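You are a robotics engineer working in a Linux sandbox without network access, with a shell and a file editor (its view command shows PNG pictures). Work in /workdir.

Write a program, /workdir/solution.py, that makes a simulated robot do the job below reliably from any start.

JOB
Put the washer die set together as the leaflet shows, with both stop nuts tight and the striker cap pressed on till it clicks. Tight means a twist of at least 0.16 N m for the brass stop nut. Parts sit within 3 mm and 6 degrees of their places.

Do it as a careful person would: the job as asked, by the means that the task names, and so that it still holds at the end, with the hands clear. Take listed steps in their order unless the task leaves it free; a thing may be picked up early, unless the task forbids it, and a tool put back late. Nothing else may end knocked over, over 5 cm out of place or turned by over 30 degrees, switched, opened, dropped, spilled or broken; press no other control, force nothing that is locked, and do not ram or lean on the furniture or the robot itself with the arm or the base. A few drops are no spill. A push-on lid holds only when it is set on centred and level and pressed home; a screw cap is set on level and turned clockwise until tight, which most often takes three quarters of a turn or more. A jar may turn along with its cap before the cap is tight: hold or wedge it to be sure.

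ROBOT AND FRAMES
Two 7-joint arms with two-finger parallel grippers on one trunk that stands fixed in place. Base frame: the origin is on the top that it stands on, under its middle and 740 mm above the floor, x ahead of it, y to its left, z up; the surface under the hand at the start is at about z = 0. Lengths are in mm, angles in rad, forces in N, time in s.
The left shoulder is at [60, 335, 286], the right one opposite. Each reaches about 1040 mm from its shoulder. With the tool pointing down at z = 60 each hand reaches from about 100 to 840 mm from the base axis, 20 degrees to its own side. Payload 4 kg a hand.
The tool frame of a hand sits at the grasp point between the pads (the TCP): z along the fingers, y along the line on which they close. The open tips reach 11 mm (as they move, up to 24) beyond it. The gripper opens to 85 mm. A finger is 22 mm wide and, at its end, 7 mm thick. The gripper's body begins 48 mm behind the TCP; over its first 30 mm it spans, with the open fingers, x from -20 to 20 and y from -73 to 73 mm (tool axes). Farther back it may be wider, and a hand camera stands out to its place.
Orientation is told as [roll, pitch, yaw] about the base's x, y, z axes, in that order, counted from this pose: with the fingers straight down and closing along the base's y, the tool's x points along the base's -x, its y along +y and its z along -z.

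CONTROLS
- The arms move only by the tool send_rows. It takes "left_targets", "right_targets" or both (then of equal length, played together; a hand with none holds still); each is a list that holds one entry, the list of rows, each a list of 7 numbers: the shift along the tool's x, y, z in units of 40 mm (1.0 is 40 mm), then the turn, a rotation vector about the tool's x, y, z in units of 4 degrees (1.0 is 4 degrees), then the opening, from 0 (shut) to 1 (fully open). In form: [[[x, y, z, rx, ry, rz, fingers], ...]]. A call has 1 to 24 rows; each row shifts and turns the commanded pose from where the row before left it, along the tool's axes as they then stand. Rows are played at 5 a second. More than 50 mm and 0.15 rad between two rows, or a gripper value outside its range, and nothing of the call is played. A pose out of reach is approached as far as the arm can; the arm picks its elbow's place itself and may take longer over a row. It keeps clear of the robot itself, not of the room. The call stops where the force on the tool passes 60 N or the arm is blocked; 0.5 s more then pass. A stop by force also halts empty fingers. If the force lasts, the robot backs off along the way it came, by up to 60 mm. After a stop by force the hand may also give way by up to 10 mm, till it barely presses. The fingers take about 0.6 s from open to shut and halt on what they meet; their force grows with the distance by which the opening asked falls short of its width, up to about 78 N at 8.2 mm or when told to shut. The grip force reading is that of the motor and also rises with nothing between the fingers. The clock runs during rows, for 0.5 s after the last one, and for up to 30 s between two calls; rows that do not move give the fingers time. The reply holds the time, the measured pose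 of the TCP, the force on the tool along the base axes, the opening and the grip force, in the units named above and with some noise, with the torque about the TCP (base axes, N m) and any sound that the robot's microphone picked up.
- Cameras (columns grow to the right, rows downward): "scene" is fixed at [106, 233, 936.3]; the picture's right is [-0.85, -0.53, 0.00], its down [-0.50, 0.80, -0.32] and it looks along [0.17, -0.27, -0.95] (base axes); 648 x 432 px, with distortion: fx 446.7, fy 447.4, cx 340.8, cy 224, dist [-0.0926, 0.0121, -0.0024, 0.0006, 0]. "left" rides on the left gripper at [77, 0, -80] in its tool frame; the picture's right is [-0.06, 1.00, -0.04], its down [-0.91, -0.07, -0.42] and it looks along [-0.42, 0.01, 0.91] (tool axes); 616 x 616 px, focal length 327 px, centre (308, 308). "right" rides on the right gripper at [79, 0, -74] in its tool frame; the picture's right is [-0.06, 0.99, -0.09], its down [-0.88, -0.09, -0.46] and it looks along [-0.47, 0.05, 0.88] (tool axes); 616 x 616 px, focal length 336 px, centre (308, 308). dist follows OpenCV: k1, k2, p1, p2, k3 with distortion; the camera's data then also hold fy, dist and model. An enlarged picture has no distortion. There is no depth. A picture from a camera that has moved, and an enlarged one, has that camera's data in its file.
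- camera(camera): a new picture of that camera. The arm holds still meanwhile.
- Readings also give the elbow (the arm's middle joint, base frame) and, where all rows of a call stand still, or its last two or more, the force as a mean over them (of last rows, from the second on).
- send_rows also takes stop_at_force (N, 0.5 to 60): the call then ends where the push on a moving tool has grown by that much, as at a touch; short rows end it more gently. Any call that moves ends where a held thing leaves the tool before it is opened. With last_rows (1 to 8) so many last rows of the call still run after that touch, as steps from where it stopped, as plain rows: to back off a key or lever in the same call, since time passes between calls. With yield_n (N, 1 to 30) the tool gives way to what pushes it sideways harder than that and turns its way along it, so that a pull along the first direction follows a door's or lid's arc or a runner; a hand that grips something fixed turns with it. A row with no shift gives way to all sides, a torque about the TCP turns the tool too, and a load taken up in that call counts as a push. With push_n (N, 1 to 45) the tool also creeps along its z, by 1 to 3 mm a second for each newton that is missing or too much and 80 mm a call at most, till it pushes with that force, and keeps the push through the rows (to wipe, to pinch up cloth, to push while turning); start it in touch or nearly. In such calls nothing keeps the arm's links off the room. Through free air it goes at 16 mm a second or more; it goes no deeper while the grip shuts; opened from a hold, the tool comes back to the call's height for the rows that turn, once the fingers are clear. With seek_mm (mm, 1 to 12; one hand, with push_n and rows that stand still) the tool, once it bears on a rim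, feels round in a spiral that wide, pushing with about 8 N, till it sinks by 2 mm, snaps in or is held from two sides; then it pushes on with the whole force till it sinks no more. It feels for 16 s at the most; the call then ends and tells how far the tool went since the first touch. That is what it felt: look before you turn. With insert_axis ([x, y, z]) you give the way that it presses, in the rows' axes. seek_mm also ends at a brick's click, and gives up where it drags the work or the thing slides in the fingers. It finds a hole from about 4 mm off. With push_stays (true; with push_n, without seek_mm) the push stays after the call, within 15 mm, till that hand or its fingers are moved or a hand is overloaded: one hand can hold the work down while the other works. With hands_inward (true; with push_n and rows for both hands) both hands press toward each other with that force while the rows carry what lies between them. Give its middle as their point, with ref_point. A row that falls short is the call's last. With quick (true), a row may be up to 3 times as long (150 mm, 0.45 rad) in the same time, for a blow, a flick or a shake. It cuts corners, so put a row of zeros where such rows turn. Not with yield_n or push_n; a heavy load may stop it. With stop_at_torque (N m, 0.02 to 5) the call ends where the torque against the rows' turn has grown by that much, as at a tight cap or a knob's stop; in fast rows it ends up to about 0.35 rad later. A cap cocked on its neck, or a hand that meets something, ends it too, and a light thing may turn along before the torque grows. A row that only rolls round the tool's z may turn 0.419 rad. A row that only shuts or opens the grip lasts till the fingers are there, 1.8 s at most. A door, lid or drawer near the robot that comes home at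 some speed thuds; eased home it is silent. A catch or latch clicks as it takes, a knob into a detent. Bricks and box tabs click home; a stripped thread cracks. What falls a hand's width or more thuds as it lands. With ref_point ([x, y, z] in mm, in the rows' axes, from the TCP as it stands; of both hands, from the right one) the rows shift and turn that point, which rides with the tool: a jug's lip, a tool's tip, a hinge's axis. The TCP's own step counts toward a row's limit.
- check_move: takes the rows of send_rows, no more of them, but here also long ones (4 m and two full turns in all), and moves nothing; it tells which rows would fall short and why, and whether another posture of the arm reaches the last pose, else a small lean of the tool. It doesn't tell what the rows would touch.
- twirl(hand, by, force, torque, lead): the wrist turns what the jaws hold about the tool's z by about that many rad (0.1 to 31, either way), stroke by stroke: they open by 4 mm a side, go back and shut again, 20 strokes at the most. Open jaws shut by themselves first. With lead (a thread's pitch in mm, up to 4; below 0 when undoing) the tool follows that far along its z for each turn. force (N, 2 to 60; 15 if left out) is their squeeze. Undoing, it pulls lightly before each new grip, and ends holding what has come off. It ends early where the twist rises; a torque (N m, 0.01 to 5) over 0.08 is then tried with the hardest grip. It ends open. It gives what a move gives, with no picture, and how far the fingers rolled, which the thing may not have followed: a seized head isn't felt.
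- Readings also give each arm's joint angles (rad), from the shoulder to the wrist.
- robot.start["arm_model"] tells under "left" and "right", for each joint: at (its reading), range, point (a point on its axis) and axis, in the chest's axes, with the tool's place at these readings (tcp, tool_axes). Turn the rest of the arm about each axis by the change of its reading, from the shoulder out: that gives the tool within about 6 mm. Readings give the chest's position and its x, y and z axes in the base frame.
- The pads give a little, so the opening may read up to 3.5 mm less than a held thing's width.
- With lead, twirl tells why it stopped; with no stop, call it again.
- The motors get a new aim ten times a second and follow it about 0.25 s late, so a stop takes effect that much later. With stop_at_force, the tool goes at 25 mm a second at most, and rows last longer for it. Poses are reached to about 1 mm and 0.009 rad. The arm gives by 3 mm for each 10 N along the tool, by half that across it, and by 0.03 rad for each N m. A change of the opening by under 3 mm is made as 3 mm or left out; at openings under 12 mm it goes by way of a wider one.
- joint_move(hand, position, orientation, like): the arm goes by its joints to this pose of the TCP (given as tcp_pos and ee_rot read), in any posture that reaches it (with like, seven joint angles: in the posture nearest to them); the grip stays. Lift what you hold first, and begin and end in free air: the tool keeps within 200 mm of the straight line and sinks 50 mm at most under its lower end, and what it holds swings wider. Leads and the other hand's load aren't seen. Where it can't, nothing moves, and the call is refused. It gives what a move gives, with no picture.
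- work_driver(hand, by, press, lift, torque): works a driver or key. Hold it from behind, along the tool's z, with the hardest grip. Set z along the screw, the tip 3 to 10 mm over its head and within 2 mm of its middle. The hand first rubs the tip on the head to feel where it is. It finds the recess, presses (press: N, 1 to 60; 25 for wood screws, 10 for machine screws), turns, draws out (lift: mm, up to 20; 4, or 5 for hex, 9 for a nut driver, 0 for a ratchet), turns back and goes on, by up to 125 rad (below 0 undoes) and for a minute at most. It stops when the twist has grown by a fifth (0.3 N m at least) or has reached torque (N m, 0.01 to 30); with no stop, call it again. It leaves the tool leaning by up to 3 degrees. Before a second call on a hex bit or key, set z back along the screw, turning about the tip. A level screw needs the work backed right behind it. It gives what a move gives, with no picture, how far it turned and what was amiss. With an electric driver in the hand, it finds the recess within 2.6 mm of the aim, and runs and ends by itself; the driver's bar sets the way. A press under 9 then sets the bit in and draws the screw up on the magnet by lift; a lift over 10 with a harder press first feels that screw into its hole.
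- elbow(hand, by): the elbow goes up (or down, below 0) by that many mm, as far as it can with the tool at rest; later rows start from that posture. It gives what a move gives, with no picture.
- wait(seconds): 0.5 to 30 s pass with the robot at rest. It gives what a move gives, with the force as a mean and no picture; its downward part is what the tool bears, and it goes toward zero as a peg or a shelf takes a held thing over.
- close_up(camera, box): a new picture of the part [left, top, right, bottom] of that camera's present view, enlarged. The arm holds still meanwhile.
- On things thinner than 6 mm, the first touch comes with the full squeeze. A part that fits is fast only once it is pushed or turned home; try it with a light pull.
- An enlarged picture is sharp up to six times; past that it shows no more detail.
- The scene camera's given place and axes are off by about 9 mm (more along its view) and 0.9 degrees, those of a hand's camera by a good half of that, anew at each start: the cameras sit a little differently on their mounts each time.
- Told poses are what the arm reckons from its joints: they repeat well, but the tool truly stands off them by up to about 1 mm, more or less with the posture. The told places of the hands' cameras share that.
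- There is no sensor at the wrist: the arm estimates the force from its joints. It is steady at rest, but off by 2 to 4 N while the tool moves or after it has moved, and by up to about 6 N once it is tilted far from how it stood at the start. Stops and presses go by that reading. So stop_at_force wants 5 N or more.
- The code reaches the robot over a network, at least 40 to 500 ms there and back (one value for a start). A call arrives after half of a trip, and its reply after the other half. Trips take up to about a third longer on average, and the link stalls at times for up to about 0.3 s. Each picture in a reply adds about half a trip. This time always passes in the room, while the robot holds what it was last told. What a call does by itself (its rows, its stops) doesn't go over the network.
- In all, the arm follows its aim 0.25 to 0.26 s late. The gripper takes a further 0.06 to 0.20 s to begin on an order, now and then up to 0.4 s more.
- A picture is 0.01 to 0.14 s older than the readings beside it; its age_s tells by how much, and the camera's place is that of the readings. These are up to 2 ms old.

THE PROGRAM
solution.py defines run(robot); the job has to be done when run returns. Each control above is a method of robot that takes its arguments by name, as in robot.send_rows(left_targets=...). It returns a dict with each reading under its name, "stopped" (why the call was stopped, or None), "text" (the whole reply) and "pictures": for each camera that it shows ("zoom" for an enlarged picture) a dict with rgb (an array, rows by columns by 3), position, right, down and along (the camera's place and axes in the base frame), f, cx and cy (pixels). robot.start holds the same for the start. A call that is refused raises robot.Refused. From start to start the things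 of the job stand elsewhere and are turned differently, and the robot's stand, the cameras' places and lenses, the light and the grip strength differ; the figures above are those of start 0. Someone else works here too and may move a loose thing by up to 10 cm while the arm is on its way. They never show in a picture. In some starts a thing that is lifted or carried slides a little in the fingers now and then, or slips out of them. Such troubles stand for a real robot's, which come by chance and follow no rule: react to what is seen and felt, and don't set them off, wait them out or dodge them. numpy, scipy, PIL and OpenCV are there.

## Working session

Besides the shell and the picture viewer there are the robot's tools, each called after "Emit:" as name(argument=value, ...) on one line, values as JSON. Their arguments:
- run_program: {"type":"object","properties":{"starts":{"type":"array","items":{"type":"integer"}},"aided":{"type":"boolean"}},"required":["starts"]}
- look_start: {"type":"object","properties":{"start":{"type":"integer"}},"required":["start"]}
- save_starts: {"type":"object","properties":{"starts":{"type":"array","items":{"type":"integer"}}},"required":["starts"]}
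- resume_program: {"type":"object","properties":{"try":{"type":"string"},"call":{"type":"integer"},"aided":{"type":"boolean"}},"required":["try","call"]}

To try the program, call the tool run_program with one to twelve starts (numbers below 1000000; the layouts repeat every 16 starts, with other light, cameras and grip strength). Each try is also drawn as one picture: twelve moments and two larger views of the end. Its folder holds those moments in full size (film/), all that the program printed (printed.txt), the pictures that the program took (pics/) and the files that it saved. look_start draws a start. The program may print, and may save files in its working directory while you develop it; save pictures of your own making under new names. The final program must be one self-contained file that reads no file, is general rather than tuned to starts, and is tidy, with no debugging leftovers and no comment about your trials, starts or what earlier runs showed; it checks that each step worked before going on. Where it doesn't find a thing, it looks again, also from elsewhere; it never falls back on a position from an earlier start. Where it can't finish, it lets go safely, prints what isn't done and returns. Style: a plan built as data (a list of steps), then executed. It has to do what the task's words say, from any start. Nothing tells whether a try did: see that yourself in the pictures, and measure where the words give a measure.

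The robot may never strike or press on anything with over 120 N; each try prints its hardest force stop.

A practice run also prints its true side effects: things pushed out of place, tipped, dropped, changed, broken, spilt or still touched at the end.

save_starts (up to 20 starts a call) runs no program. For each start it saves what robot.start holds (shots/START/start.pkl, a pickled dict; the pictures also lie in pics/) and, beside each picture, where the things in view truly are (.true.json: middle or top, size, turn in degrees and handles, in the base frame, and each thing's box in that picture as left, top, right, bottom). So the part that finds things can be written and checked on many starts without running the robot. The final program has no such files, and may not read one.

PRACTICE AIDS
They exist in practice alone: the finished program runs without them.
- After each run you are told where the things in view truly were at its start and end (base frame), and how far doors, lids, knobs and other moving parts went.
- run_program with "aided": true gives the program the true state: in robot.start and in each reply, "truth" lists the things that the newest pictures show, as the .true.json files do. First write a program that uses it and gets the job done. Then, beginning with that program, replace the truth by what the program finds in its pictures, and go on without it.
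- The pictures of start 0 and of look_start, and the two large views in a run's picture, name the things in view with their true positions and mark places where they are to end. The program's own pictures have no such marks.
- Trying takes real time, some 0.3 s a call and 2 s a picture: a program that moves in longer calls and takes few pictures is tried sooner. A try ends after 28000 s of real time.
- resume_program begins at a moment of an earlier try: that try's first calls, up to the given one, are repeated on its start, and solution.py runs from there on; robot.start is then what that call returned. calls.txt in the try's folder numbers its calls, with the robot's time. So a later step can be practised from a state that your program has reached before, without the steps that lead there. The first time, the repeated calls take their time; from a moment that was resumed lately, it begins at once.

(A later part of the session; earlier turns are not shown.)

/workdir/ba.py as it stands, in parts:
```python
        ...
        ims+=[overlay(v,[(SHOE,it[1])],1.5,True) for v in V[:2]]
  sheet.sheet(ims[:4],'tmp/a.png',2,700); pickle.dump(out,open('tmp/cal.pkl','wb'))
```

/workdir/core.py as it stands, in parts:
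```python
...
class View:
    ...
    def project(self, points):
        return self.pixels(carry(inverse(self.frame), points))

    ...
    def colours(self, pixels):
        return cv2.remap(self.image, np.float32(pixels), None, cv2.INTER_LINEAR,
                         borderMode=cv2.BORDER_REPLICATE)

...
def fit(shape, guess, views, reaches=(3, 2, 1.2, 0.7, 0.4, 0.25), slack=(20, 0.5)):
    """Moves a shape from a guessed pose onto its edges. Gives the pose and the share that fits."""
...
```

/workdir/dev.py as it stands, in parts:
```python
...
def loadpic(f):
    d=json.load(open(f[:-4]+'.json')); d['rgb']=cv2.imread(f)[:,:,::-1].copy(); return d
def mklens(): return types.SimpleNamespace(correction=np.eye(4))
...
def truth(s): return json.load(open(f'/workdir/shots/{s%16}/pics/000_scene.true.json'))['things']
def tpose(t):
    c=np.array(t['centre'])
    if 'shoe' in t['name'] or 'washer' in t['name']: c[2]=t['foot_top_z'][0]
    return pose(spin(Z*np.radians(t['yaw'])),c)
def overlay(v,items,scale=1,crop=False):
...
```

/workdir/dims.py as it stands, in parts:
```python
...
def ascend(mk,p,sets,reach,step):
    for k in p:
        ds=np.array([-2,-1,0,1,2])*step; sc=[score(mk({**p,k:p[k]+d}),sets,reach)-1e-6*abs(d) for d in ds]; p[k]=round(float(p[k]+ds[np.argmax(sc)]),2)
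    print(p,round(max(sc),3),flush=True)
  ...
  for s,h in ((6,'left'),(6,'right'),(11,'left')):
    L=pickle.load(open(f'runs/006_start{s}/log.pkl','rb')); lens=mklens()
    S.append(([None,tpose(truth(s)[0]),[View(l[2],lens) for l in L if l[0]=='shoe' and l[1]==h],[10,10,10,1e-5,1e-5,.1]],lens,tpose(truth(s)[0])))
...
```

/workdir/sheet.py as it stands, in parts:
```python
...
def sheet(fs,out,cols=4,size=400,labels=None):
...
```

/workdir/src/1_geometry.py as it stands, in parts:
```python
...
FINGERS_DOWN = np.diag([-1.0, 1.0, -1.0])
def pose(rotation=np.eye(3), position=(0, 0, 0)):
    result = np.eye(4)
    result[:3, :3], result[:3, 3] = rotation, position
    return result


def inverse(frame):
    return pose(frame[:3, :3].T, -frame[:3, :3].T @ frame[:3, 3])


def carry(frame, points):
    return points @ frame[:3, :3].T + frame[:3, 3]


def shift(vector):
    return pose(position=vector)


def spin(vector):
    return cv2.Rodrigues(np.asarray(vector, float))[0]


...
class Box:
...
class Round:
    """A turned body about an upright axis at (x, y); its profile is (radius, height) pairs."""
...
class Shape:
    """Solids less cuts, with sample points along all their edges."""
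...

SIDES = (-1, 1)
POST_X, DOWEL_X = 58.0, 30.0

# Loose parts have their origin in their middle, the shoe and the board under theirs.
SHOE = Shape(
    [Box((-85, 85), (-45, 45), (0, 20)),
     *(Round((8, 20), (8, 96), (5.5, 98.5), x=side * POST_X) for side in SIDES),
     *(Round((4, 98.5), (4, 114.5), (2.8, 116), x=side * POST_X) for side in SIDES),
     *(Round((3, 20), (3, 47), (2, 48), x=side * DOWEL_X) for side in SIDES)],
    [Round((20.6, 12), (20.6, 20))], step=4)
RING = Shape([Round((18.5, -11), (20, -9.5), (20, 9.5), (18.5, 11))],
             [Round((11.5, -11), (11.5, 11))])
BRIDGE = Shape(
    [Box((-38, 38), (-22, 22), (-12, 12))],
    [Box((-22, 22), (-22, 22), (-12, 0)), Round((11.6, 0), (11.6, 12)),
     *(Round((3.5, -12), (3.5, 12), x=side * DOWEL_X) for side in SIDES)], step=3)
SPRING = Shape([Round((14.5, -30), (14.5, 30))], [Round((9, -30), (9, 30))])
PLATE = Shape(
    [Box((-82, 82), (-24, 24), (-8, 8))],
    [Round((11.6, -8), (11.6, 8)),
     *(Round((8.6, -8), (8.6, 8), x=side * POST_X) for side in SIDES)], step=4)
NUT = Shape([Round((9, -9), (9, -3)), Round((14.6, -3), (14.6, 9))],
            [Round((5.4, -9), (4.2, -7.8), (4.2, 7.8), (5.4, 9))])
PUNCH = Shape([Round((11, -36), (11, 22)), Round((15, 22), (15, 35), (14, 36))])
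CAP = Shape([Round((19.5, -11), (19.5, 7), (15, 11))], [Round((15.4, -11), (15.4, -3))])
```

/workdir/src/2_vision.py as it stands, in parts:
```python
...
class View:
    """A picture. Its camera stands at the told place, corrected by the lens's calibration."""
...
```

```bash
cd /workdir; cat > dims2.py <<'EOF'
from dims import *
lens=mklens(); T=truth(1)
def V(n): return View(loadpic(f'runs/003_start1/pics/{n:03d}_zoom.png'),lens)
L=pickle.load(open('runs/005_start7/log.pkl','rb'))
def held(name,h,which=(0,1,2,3)):
    o=[]
    for i,l in enumerate(L):
        if l[0]==name and i%4 in which:
            tool=pose(Rotation.from_euler('xyz',l[3]['left_ee_rot']).as_matrix()@FINGERS_DOWN,l[3]['left_tcp_pos'])
            o.append((tool@pose(FINGERS_DOWN,(0,0,10+h/2)),[View(l[2],lens)]))
    return o
jobs=[
('ring',lambda p:Shape([Round((p['r0'],-11),(20,-p['z']),(20,p['z']),(p['r0'],11))],[Round((p['ri'],-11),(p['ri'],11))]),dict(r0=18.5,z=9.5,ri=11.5),[(1,11),(1,14)],22),
('bridge',lambda p:Shape([Box((-38,38),(-22,22),(-12,12))],[Box((-p['x'],p['x']),(-22,22),(-12,p['z'])),Round((p['r'],p['z']),(p['r'],12)),*(Round((p['d'],-12),(p['d'],12),x=s*30) for s in SIDES)]),dict(x=22,z=2,r=11.6,d=3.5),[(2,18),(2,21)],24),
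('spring',lambda p:Shape([Round((p['r'],-30),(p['r'],30))],[Round((p['c'],-30),(p['i'],-p['z']),(p['i'],p['z']),(p['c'],30))]),dict(r=14.5,c=9.2,i=8.4,z=28),[(3,24),(3,28),(4,31),(4,34)],60),
('plate',lambda p:Shape([Box((-82,82),(-24,24),(-8,8))],[Round((p['r'],-8),(p['r'],8)),*(Round((p['d'],-8),(p['d'],8),x=s*60) for s in SIDES)]),dict(r=11.6,d=8.6),[(5,38),(5,41)],16),
('punch',lambda p:Shape([Round((p['r0'],-36),(p['r'],p['z0']),(p['r'],p['z'])),Round((15,p['z']),(15,p['z1']),(p['r1'],36))]),dict(r=11,z=22,z1=35,r1=14,r0=9.5,z0=-34),[(6,44),(6,48)],72),
('cap',lambda p:Shape([Round((p['R'],-11),(p['R'],p['z']),(p['r'],11))]),dict(z=7,r=15,R=19.4),[(7,51),(7,54)],22),
('nut',lambda p:Shape([Round((p['h'],-9),(p['h'],p['z'])),Round((p['R'],p['z']),(p['R'],p['z2']),(p['t'],9))],[Round((p['i'],-9),(p['i'],p['zi']),(p['c'],9))]),dict(h=9,z=-3,R=14.8,z2=8.2,t=14.2,i=4.2,zi=7.6,c=5.4),[(8,59),(8,63)],18)]
ims=[]
for name,mk,p,vs,h in jobs:
    sets=[(tpose(T[i]),[V(n)]) for i,n in vs]+held(T[vs[0][0]]['name'],h,(0,1,2))
    def best(t,v):
        return max((fit(mk(p),shift(d)@t,v,(4,3,2,1.2,.7,.4,.25),(10,0.03)) for d in [np.zeros(3),*(np.eye(3)*4),*(np.eye(3)*-4)]),key=lambda r:r[1])[0]
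    sets=[(best(t,v),v) for t,v in sets]; print(name)
    for reach,step in ((0.5,0.4),(0.25,0.2),(0.15,0.05)):
        ascend(mk,p,sets,reach,step)
        sets=[(fit(mk(p),t,v,(.7,.4,.25),(10,0.03))[0],v) for t,v in sets]
    ims+=[overlay(v[0],[(mk(p),t)],1,True) for t,v in (sets[0],sets[-3],sets[-2])]
sheet.sheet(ims,'tmp/a.png',6,280)
EOF
time python3 dims2.py
```

```text
ring
{'r0': 18.5, 'z': 9.5, 'ri': 11.1} 0.762
{'r0': 18.5, 'z': 9.7, 'ri': 11.3} 0.716
{'r0': 18.55, 'z': 9.65, 'ri': 11.4} 0.695
bridge
{'x': 22.0, 'z': 2.0, 'r': 11.6, 'd': 3.5} 0.833
{'x': 22.2, 'z': 2.2, 'r': 11.6, 'd': 3.5} 0.793
{'x': 22.2, 'z': 2.15, 'r': 11.6, 'd': 3.45} 0.738
spring
{'r': 14.5, 'c': 9.2, 'i': 8.4, 'z': 28.8} 0.688
{'r': 14.5, 'c': 9.4, 'i': 8.6, 'z': 29.0} 0.617
{'r': 14.5, 'c': 9.4, 'i': 8.6, 'z': 29.1} 0.54
plate
{'r': 11.6, 'd': 8.6} 0.8
{'r': 11.6, 'd': 8.6} 0.713
{'r': 11.6, 'd': 8.55} 0.687
punch
{'r': 11.0, 'z': 21.6, 'z1': 34.6, 'r1': 14.0, 'r0': 8.7, 'z0': -34.0} 0.679
{'r': 11.0, 'z': 21.6, 'z1': 34.6, 'r1': 14.0, 'r0': 8.5, 'z0': -34.0} 0.631
{'r': 11.0, 'z': 21.55, 'z1': 34.6, 'r1': 13.95, 'r0': 8.4, 'z0': -34.0} 0.573
cap
{'z': 6.2, 'r': 15.0, 'R': 19.4} 0.723
{'z': 6.0, 'r': 15.0, 'R': 19.4} 0.72
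{'z': 6.0, 'r': 14.95, 'R': 19.4} 0.686
nut
{'h': 8.6, 'z': -3.0, 'R': 14.4, 'z2': 7.8, 't': 14.2, 'i': 4.2, 'zi': 7.6, 'c': 5.4} 0.684
{'h': 8.4, 'z': -3.0, 'R': 14.4, 'z2': 7.4, 't': 14.2, 'i': 4.2, 'zi': 7.6, 'c': 5.4} 0.636
{'h': 8.4, 'z': -3.05, 'R': 14.45, 'z2': 7.45, 't': 14.15, 'i': 4.3, 'zi': 7.7, 'c': 5.45} 0.585
real	0m14.885s
user	0m14.939s
sys	0m0.124s
```

View /workdir/tmp/a.png

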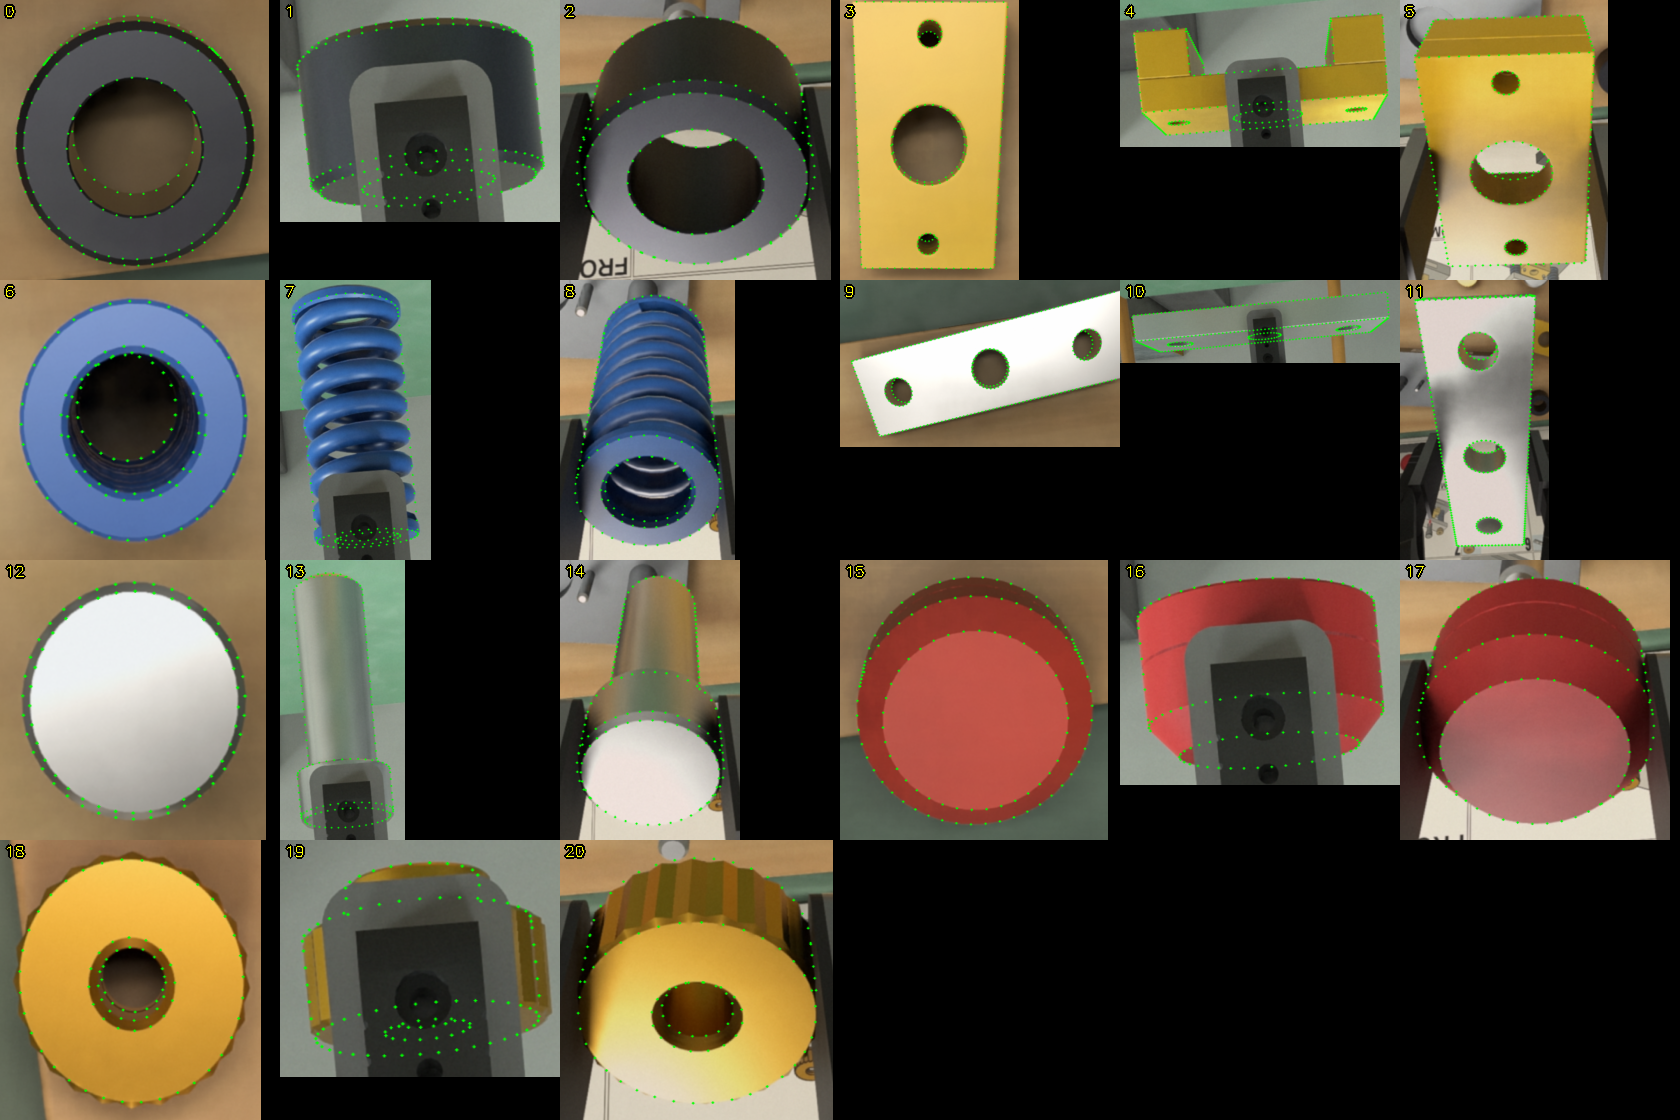

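```bash
cd /workdir; python3 - <<'EOF'
s=open('src/1_geometry.py').read()
s=s[:s.index('SIDES = (-1, 1)')]+'''SIDES = (-1, 1)
POST_X, DOWEL_X = 60.0, 30.0

# Loose parts have their origin in their middle; the shoe has it under its middle.
SHOE = Shape(
    [Box((-85, 85), (-45, 45), (0, 22)),
     *(Round((8, 22), (8, 95.5), (6, 98), x=side * POST_X) for side in SIDES),
     *(Round((3.9, 98), (3.9, 114), (2.9, 116), x=side * POST_X) for side in SIDES),
     *(Round((3, 22), (3, 50), (1.8, 52), x=side * DOWEL_X) for side in SIDES)],
    [Round((20.3, 13), (20.3, 22))], step=4)
RING = Shape([Round((18.5, -11), (20, -9.5), (20, 9.5), (18.5, 11))],
             [Round((11.4, -11), (11.4, 11))])
BRIDGE = Shape(
    [Box((-38, 38), (-22, 22), (-12, 12))],
    [Box((-22, 22), (-22, 22), (-12, 2)), Round((11.6, 2), (11.6, 12)),
     *(Round((3.5, -12), (3.5, 12), x=side * DOWEL_X) for side in SIDES)], step=3)
SPRING = Shape([Round((14.5, -30), (14.5, 30))],
               [Round((9.4, -30), (8.6, -29), (8.6, 29), (9.4, 30))])
PLATE = Shape(
    [Box((-82, 82), (-24, 24), (-8, 8))],
    [Round((11.6, -8), (11.6, 8)),
     *(Round((8.6, -8), (8.6, 8), x=side * POST_X) for side in SIDES)], step=4)
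NUT = Shape([Round((8.5, -9), (8.5, -3)), Round((14.4, -3), (14.4, 9))],
            [Round((5.5, -9), (4.3, -7.7), (4.3, 7.7), (5.5, 9))])
PUNCH = Shape([Round((9.5, -36), (11, -34), (11, 22)), Round((15, 22), (15, 34.8), (13.9, 36))])
CAP = Shape([Round((19.4, -11), (19.4, 6), (15, 11))], [Round((15.4, -11), (15.4, -3))])
'''
open('src/1_geometry.py','w').write(s)
EOF
cat src/[0-9]*.py > core.py; python3 ba.py; cat > dims3.py <<'EOF'
from dims import *
cal=pickle.load(open('tmp/cal.pkl','rb'))
def pad(p): 
    w,r,t=p['w'],p['r'],p['t']
    return Shape([Box((-w,w),(-37.5,-r),(0,t)),Box((r-w,w-r),(-9,0),(0,t)),*(Round((r,0),(r,t),x=s*(w-r),y=-r) for s in SIDES)],step=1.5)
def tool(r,h): return pose(Rotation.from_euler('xyz',r[h+'_ee_rot']).as_matrix()@FINGERS_DOWN,r[h+'_tcp_pos'])
def tip(g): return 24-57+np.sqrt(57**2-(g/2-6.2)**2)
def pp(s,g): return pose(np.column_stack([-s*X,Z,s*Y]),(0,s*g/2,tip(g)))
p=dict(w=11,r=4,t=7); sets=[];ims=[]
for s in (6,11,13):
    L=pickle.load(open(f'runs/006_start{s}/log.pkl','rb'))
    for l in L:
        if l[0]!='fingers': continue
        h=l[1]; lens=mklens(); lens.correction=cal[s,h][0]; v=View(l[2],lens); g=l[3][h+'_finger_gap']; T=tool(l[3],h)
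        if g<5 or (g<80 and s!=6): continue
        o=[];it=[]
        for sd in SIDES:
            P,q=fit(pad(p),T@pp(sd,g),[v],(1.5,1,.6,.4,.25),(2,0.002)); o+=[(inverse(T)@P)[:3,3]-pp(sd,g)[:3,3],round(q,2)]; sets.append((P,[v])); it.append((pad(p),P))
        print(s,h,g,*o)
        if g>80 and s==6: ims.append(overlay(v,it,2.5,True))
for reach,step in ((0.5,0.4),(0.25,0.2),(0.15,0.1)):
    ascend(pad,p,sets,reach,step); sets=[(fit(pad(p),t,v,(.7,.4,.25),(2,0.002))[0],v) for t,v in sets]
# hand outline
def ortho(v,T,a,b,ra,rb,k):
    A,B=np.meshgrid(np.arange(*ra,1/k),np.arange(*rb,1/k)); im=np.uint8(v.colours(v.project(carry(T,A[...,None]*a+B[...,None]*b))))[:,:,::-1].copy()
    return im
def grid(im,ra,rb,k,st):
    for x in range(ra[0],ra[1],st): cv2.line(im,(int((x-ra[0])*k),0),(int((x-ra[0])*k),9999),(0,160,0),1); cv2.putText(im,str(x),(int((x-ra[0])*k),12),0,.35,(0,0,255),1)
    for x in range(rb[0],rb[1],st): cv2.line(im,(0,int((x-rb[0])*k)),(9999,int((x-rb[0])*k)),(0,160,0),1); cv2.putText(im,str(x),(0,int((x-rb[0])*k)),0,.35,(0,0,255),1)
    return im
hs=[]
for n in (44,47,49,52):
    v=View(loadpic(f'runs/004_start1/pics/{n:03d}_right.png'),mklens()); ra=(-80,120);rb=(-200,40)
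    hs.append(grid(ortho(v,pose(FINGERS_DOWN,(350,150,250.3)),X,Z,ra,rb,2.2),ra,rb,2.2,20))
hs=np.hstack(hs); W=hs.shape[1]//2
top=np.hstack([cv2.resize(i,(W,330)) for i in ims])
cv2.imwrite('tmp/a.png',np.vstack([top,hs]))
L=pickle.load(open(f'runs/006_start11/log.pkl','rb')); lens=mklens(); lens.correction=cal[11,'left'][0]
V=[View(l[2],lens) for l in L if l[0]=='over' and l[1]=='left']; T=truth(11)
B=tpose(T[-1]); Lf=tpose(T[-2])
a=grid(ortho(V[0],B@shift((0,0,37.5)),X,Y,(60,200),(0,140),3),(60,200),(0,140),3,20)
def leaf(ang,y0,h): return Shape([Box((-210,210),(0,h),(-2,0))],step=8),Lf@pose(spin(X*ang),(0,y0,1))
sv=View(L[-1][2],mklens())
sheet.sheet([a,overlay(V[0],[leaf(1.05,-96.5,305)]),overlay(sv,[leaf(1.05,-96.5,305),(Shape([Round((45,0),(45,60)),Round((15,0),(15,500),x=-100)],step=8),np.eye(4))])],'tmp/b.png',3,600)
EOF
python3 dims3.py
```

```text
6 left [-0.04  0.13  1.61] [-1.69  1.7  -4.6 ] [-0.02 -0.24  0.53] [0.73 0.61 0.62 0.64 0.64 0.68 0.63]
6 right [-0.52 -0.24  1.25] [ 0.53  2.87 -1.26] [-0.13 -0.16 -0.24] [0.66 0.57 0.59 0.54 0.65 0.64 0.64]
11 left [-0.26 -0.52  1.43] [ 0.05 -1.52 -1.04] [ 0.08 -0.47 -0.3 ] [0.7  0.6  0.57 0.57 0.61 0.6  0.62]
11 right [-1.54 -0.16  1.39] [ 0.48 -3.17  6.07] [ 0.34 -0.28  0.31] [0.7  0.58 0.56 0.57 0.59 0.54 0.61]
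13 left [0.68 0.22 2.5 ] [-3.53  1.46 -4.33] [-0.34  0.25 -0.2 ] [0.61 0.47 0.47 0.51 0.56 0.62 0.52]
13 right [-0.7  -2.26  2.2 ] [-2.5   1.19 -6.74] [-0.06  0.38  0.75] [0.62 0.48 0.48 0.46 0.59 0.56 0.59]
6 left 30.0 [-1.53 -0.19  1.84] 0.59 [-1.46  0.29  1.77] 0.63
6 left 46.8 [-1.32 -0.43  1.61] 0.6 [-1.27  0.51  1.58] 0.6
6 left 64.1 [-1.41 -0.46  1.61] 0.66 [-1.23  0.47  1.51] 0.59
6 left 84.8 [-1.26 -0.73  1.26] 0.79 [-1.22  0.79  1.25] 0.65
6 right 30.0 [-1.39 -0.53  1.37] 0.56 [-1.68  0.06  1.84] 0.65
6 right 46.8 [-1.64 -0.86  1.51] 0.55 [-1.45  0.26  1.54] 0.62
6 right 64.1 [-1.61 -0.85  1.44] 0.66 [-1.4   0.25  1.45] 0.6
6 right 84.8 [-1.71 -1.24  1.21] 0.69 [-1.17  0.48  1.05] 0.63
11 left 84.6 [-1.46 -0.92  0.7 ] 0.78 [-1.3   0.67  0.33] 0.75
11 right 84.6 [-0.21 -1.15  0.08] 0.68 [-0.37  0.33 -0.17] 0.67
13 left 84.7 [-1.74 -1.01  0.43] 0.67 [-1.64  0.4   0.83] 0.64
13 right 84.7 [-1.03 -3.63  1.74] 0.71 [-0.47 -1.85  0.45] 0.59
{'w': 11.0, 'r': 4.4, 't': 7.0} 0.689
{'w': 11.0, 'r': 4.2, 't': 6.8} 0.655
{'w': 11.0, 'r': 4.2, 't': 6.8} 0.662
```

View /workdir/tmp/a.png

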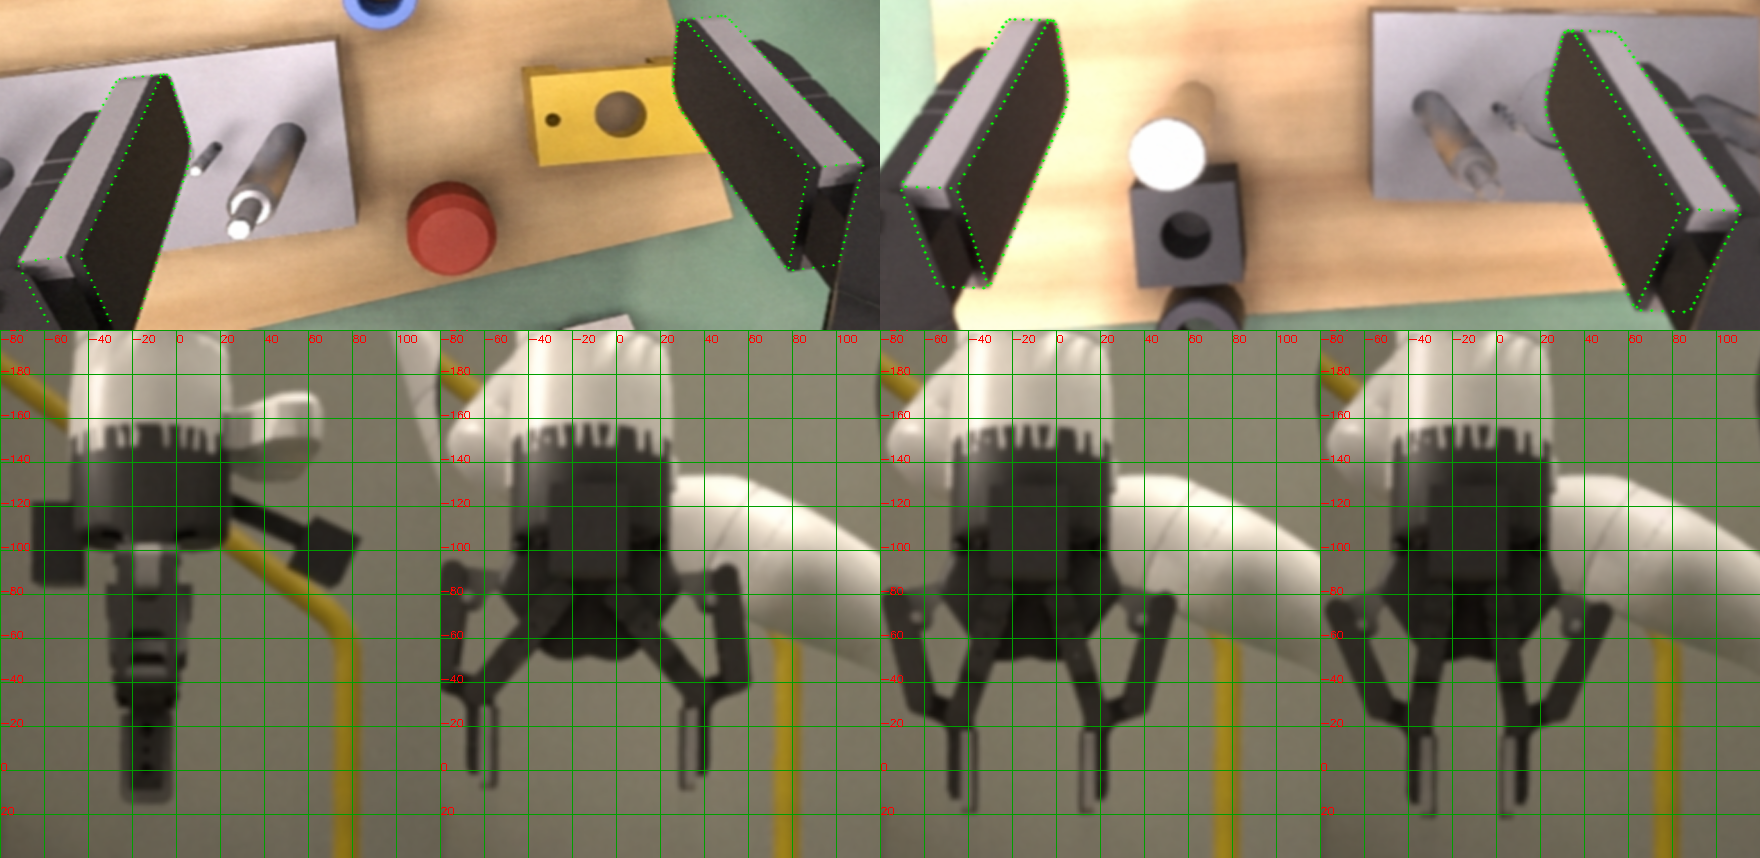

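View /workdir/tmp/b.png

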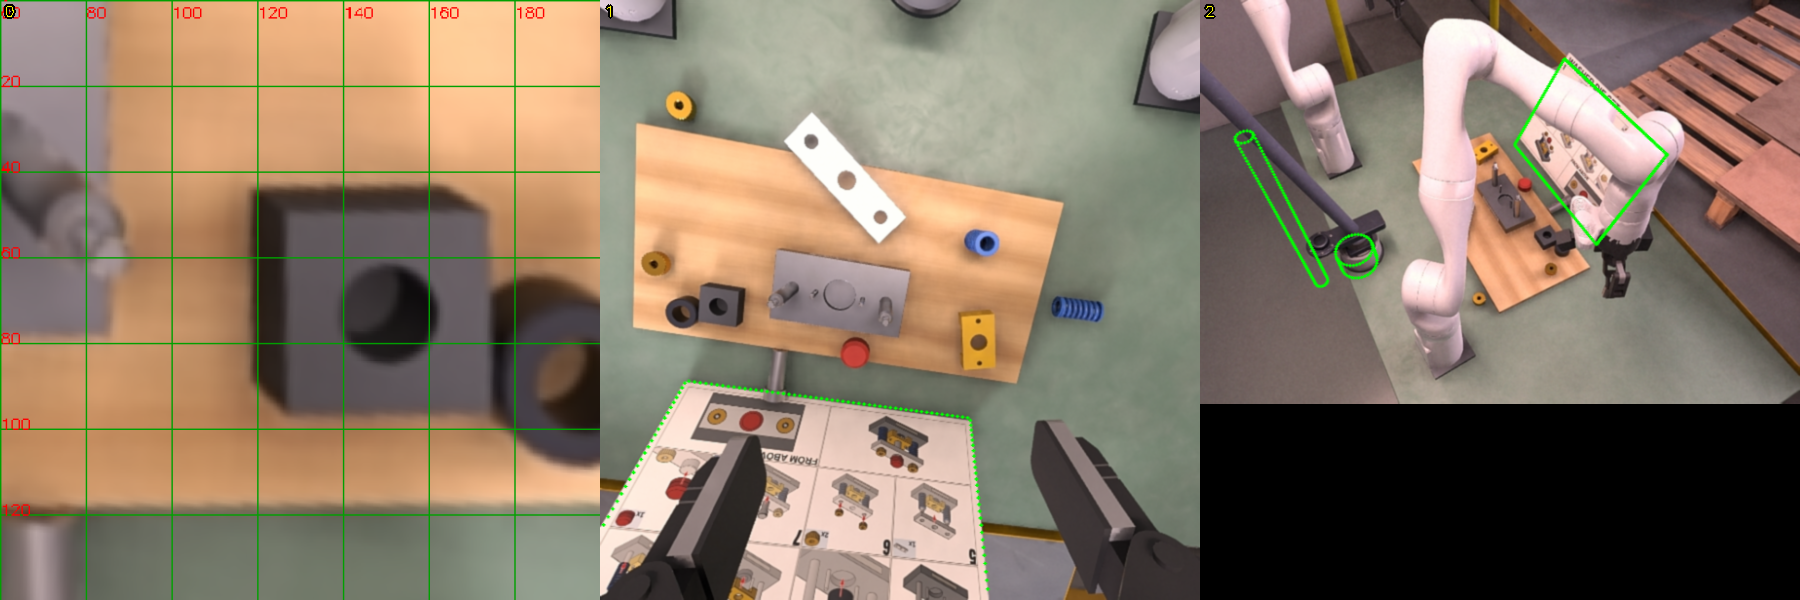

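```bash
cd /workdir
python3 - <<'EOF'
from dev import *
s=pickle.load(open('shots/0/start.pkl','rb'))
for h in ('left','right'):
    m=s['arm_model'][h]; T=np.eye(4)
    for q,p,a in zip(m['at'],m['point'],m['axis']):
        print(carry(T,np.array(p)),T[:3,:3]@a)
        T=T@shift(p)@pose(spin(-q*np.array(a)))@shift(-np.array(p))
    print(T@pose(np.array(m['tool_axes']).T,m['tcp']))
EOF
```

```text
[  60.   330.  -128.3] [ 0.  0. -1.]
[ 59.96 335.41   0.  ] [-0.  1.  0.]
[ 59.98 341.72 210.42] [-0.  0.  1.]
[ 59.94 335.39 420.85] [-0.  1. -0.]
[ 59.92 329.   629.34] [-0.  0.  1.]
[ 59.9  328.78 735.22] [-0.  1.  0.]
[ 59.89 328.6  902.72] [-0. -0.  1.]
[[  -1.      0.     -0.     59.87]
 [  -0.     -1.     -0.    328.53]
 [  -0.     -0.      1.   1044.72]
 [   0.      0.      0.      1.  ]]
[  60.  -330.  -128.3] [0. 0. 1.]
[  60.   -335.39    0.  ] [-0.  1.  0.]
[  59.95 -341.77  210.42] [ 0. -0. -1.]
[  59.98 -335.46  420.79] [-0.  1.  0.]
[  60.01 -329.01  629.22] [-0.  0. -1.]
[  59.97 -328.87  735.1 ] [0. 1. 0.]
[  59.98 -328.71  902.6 ] [-0.  0. -1.]
[[  -1.      0.      0.     59.99]
 [  -0.     -1.     -0.   -328.77]
 [   0.     -0.      1.   1044.6 ]
 [   0.      0.      0.      1.  ]]
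```

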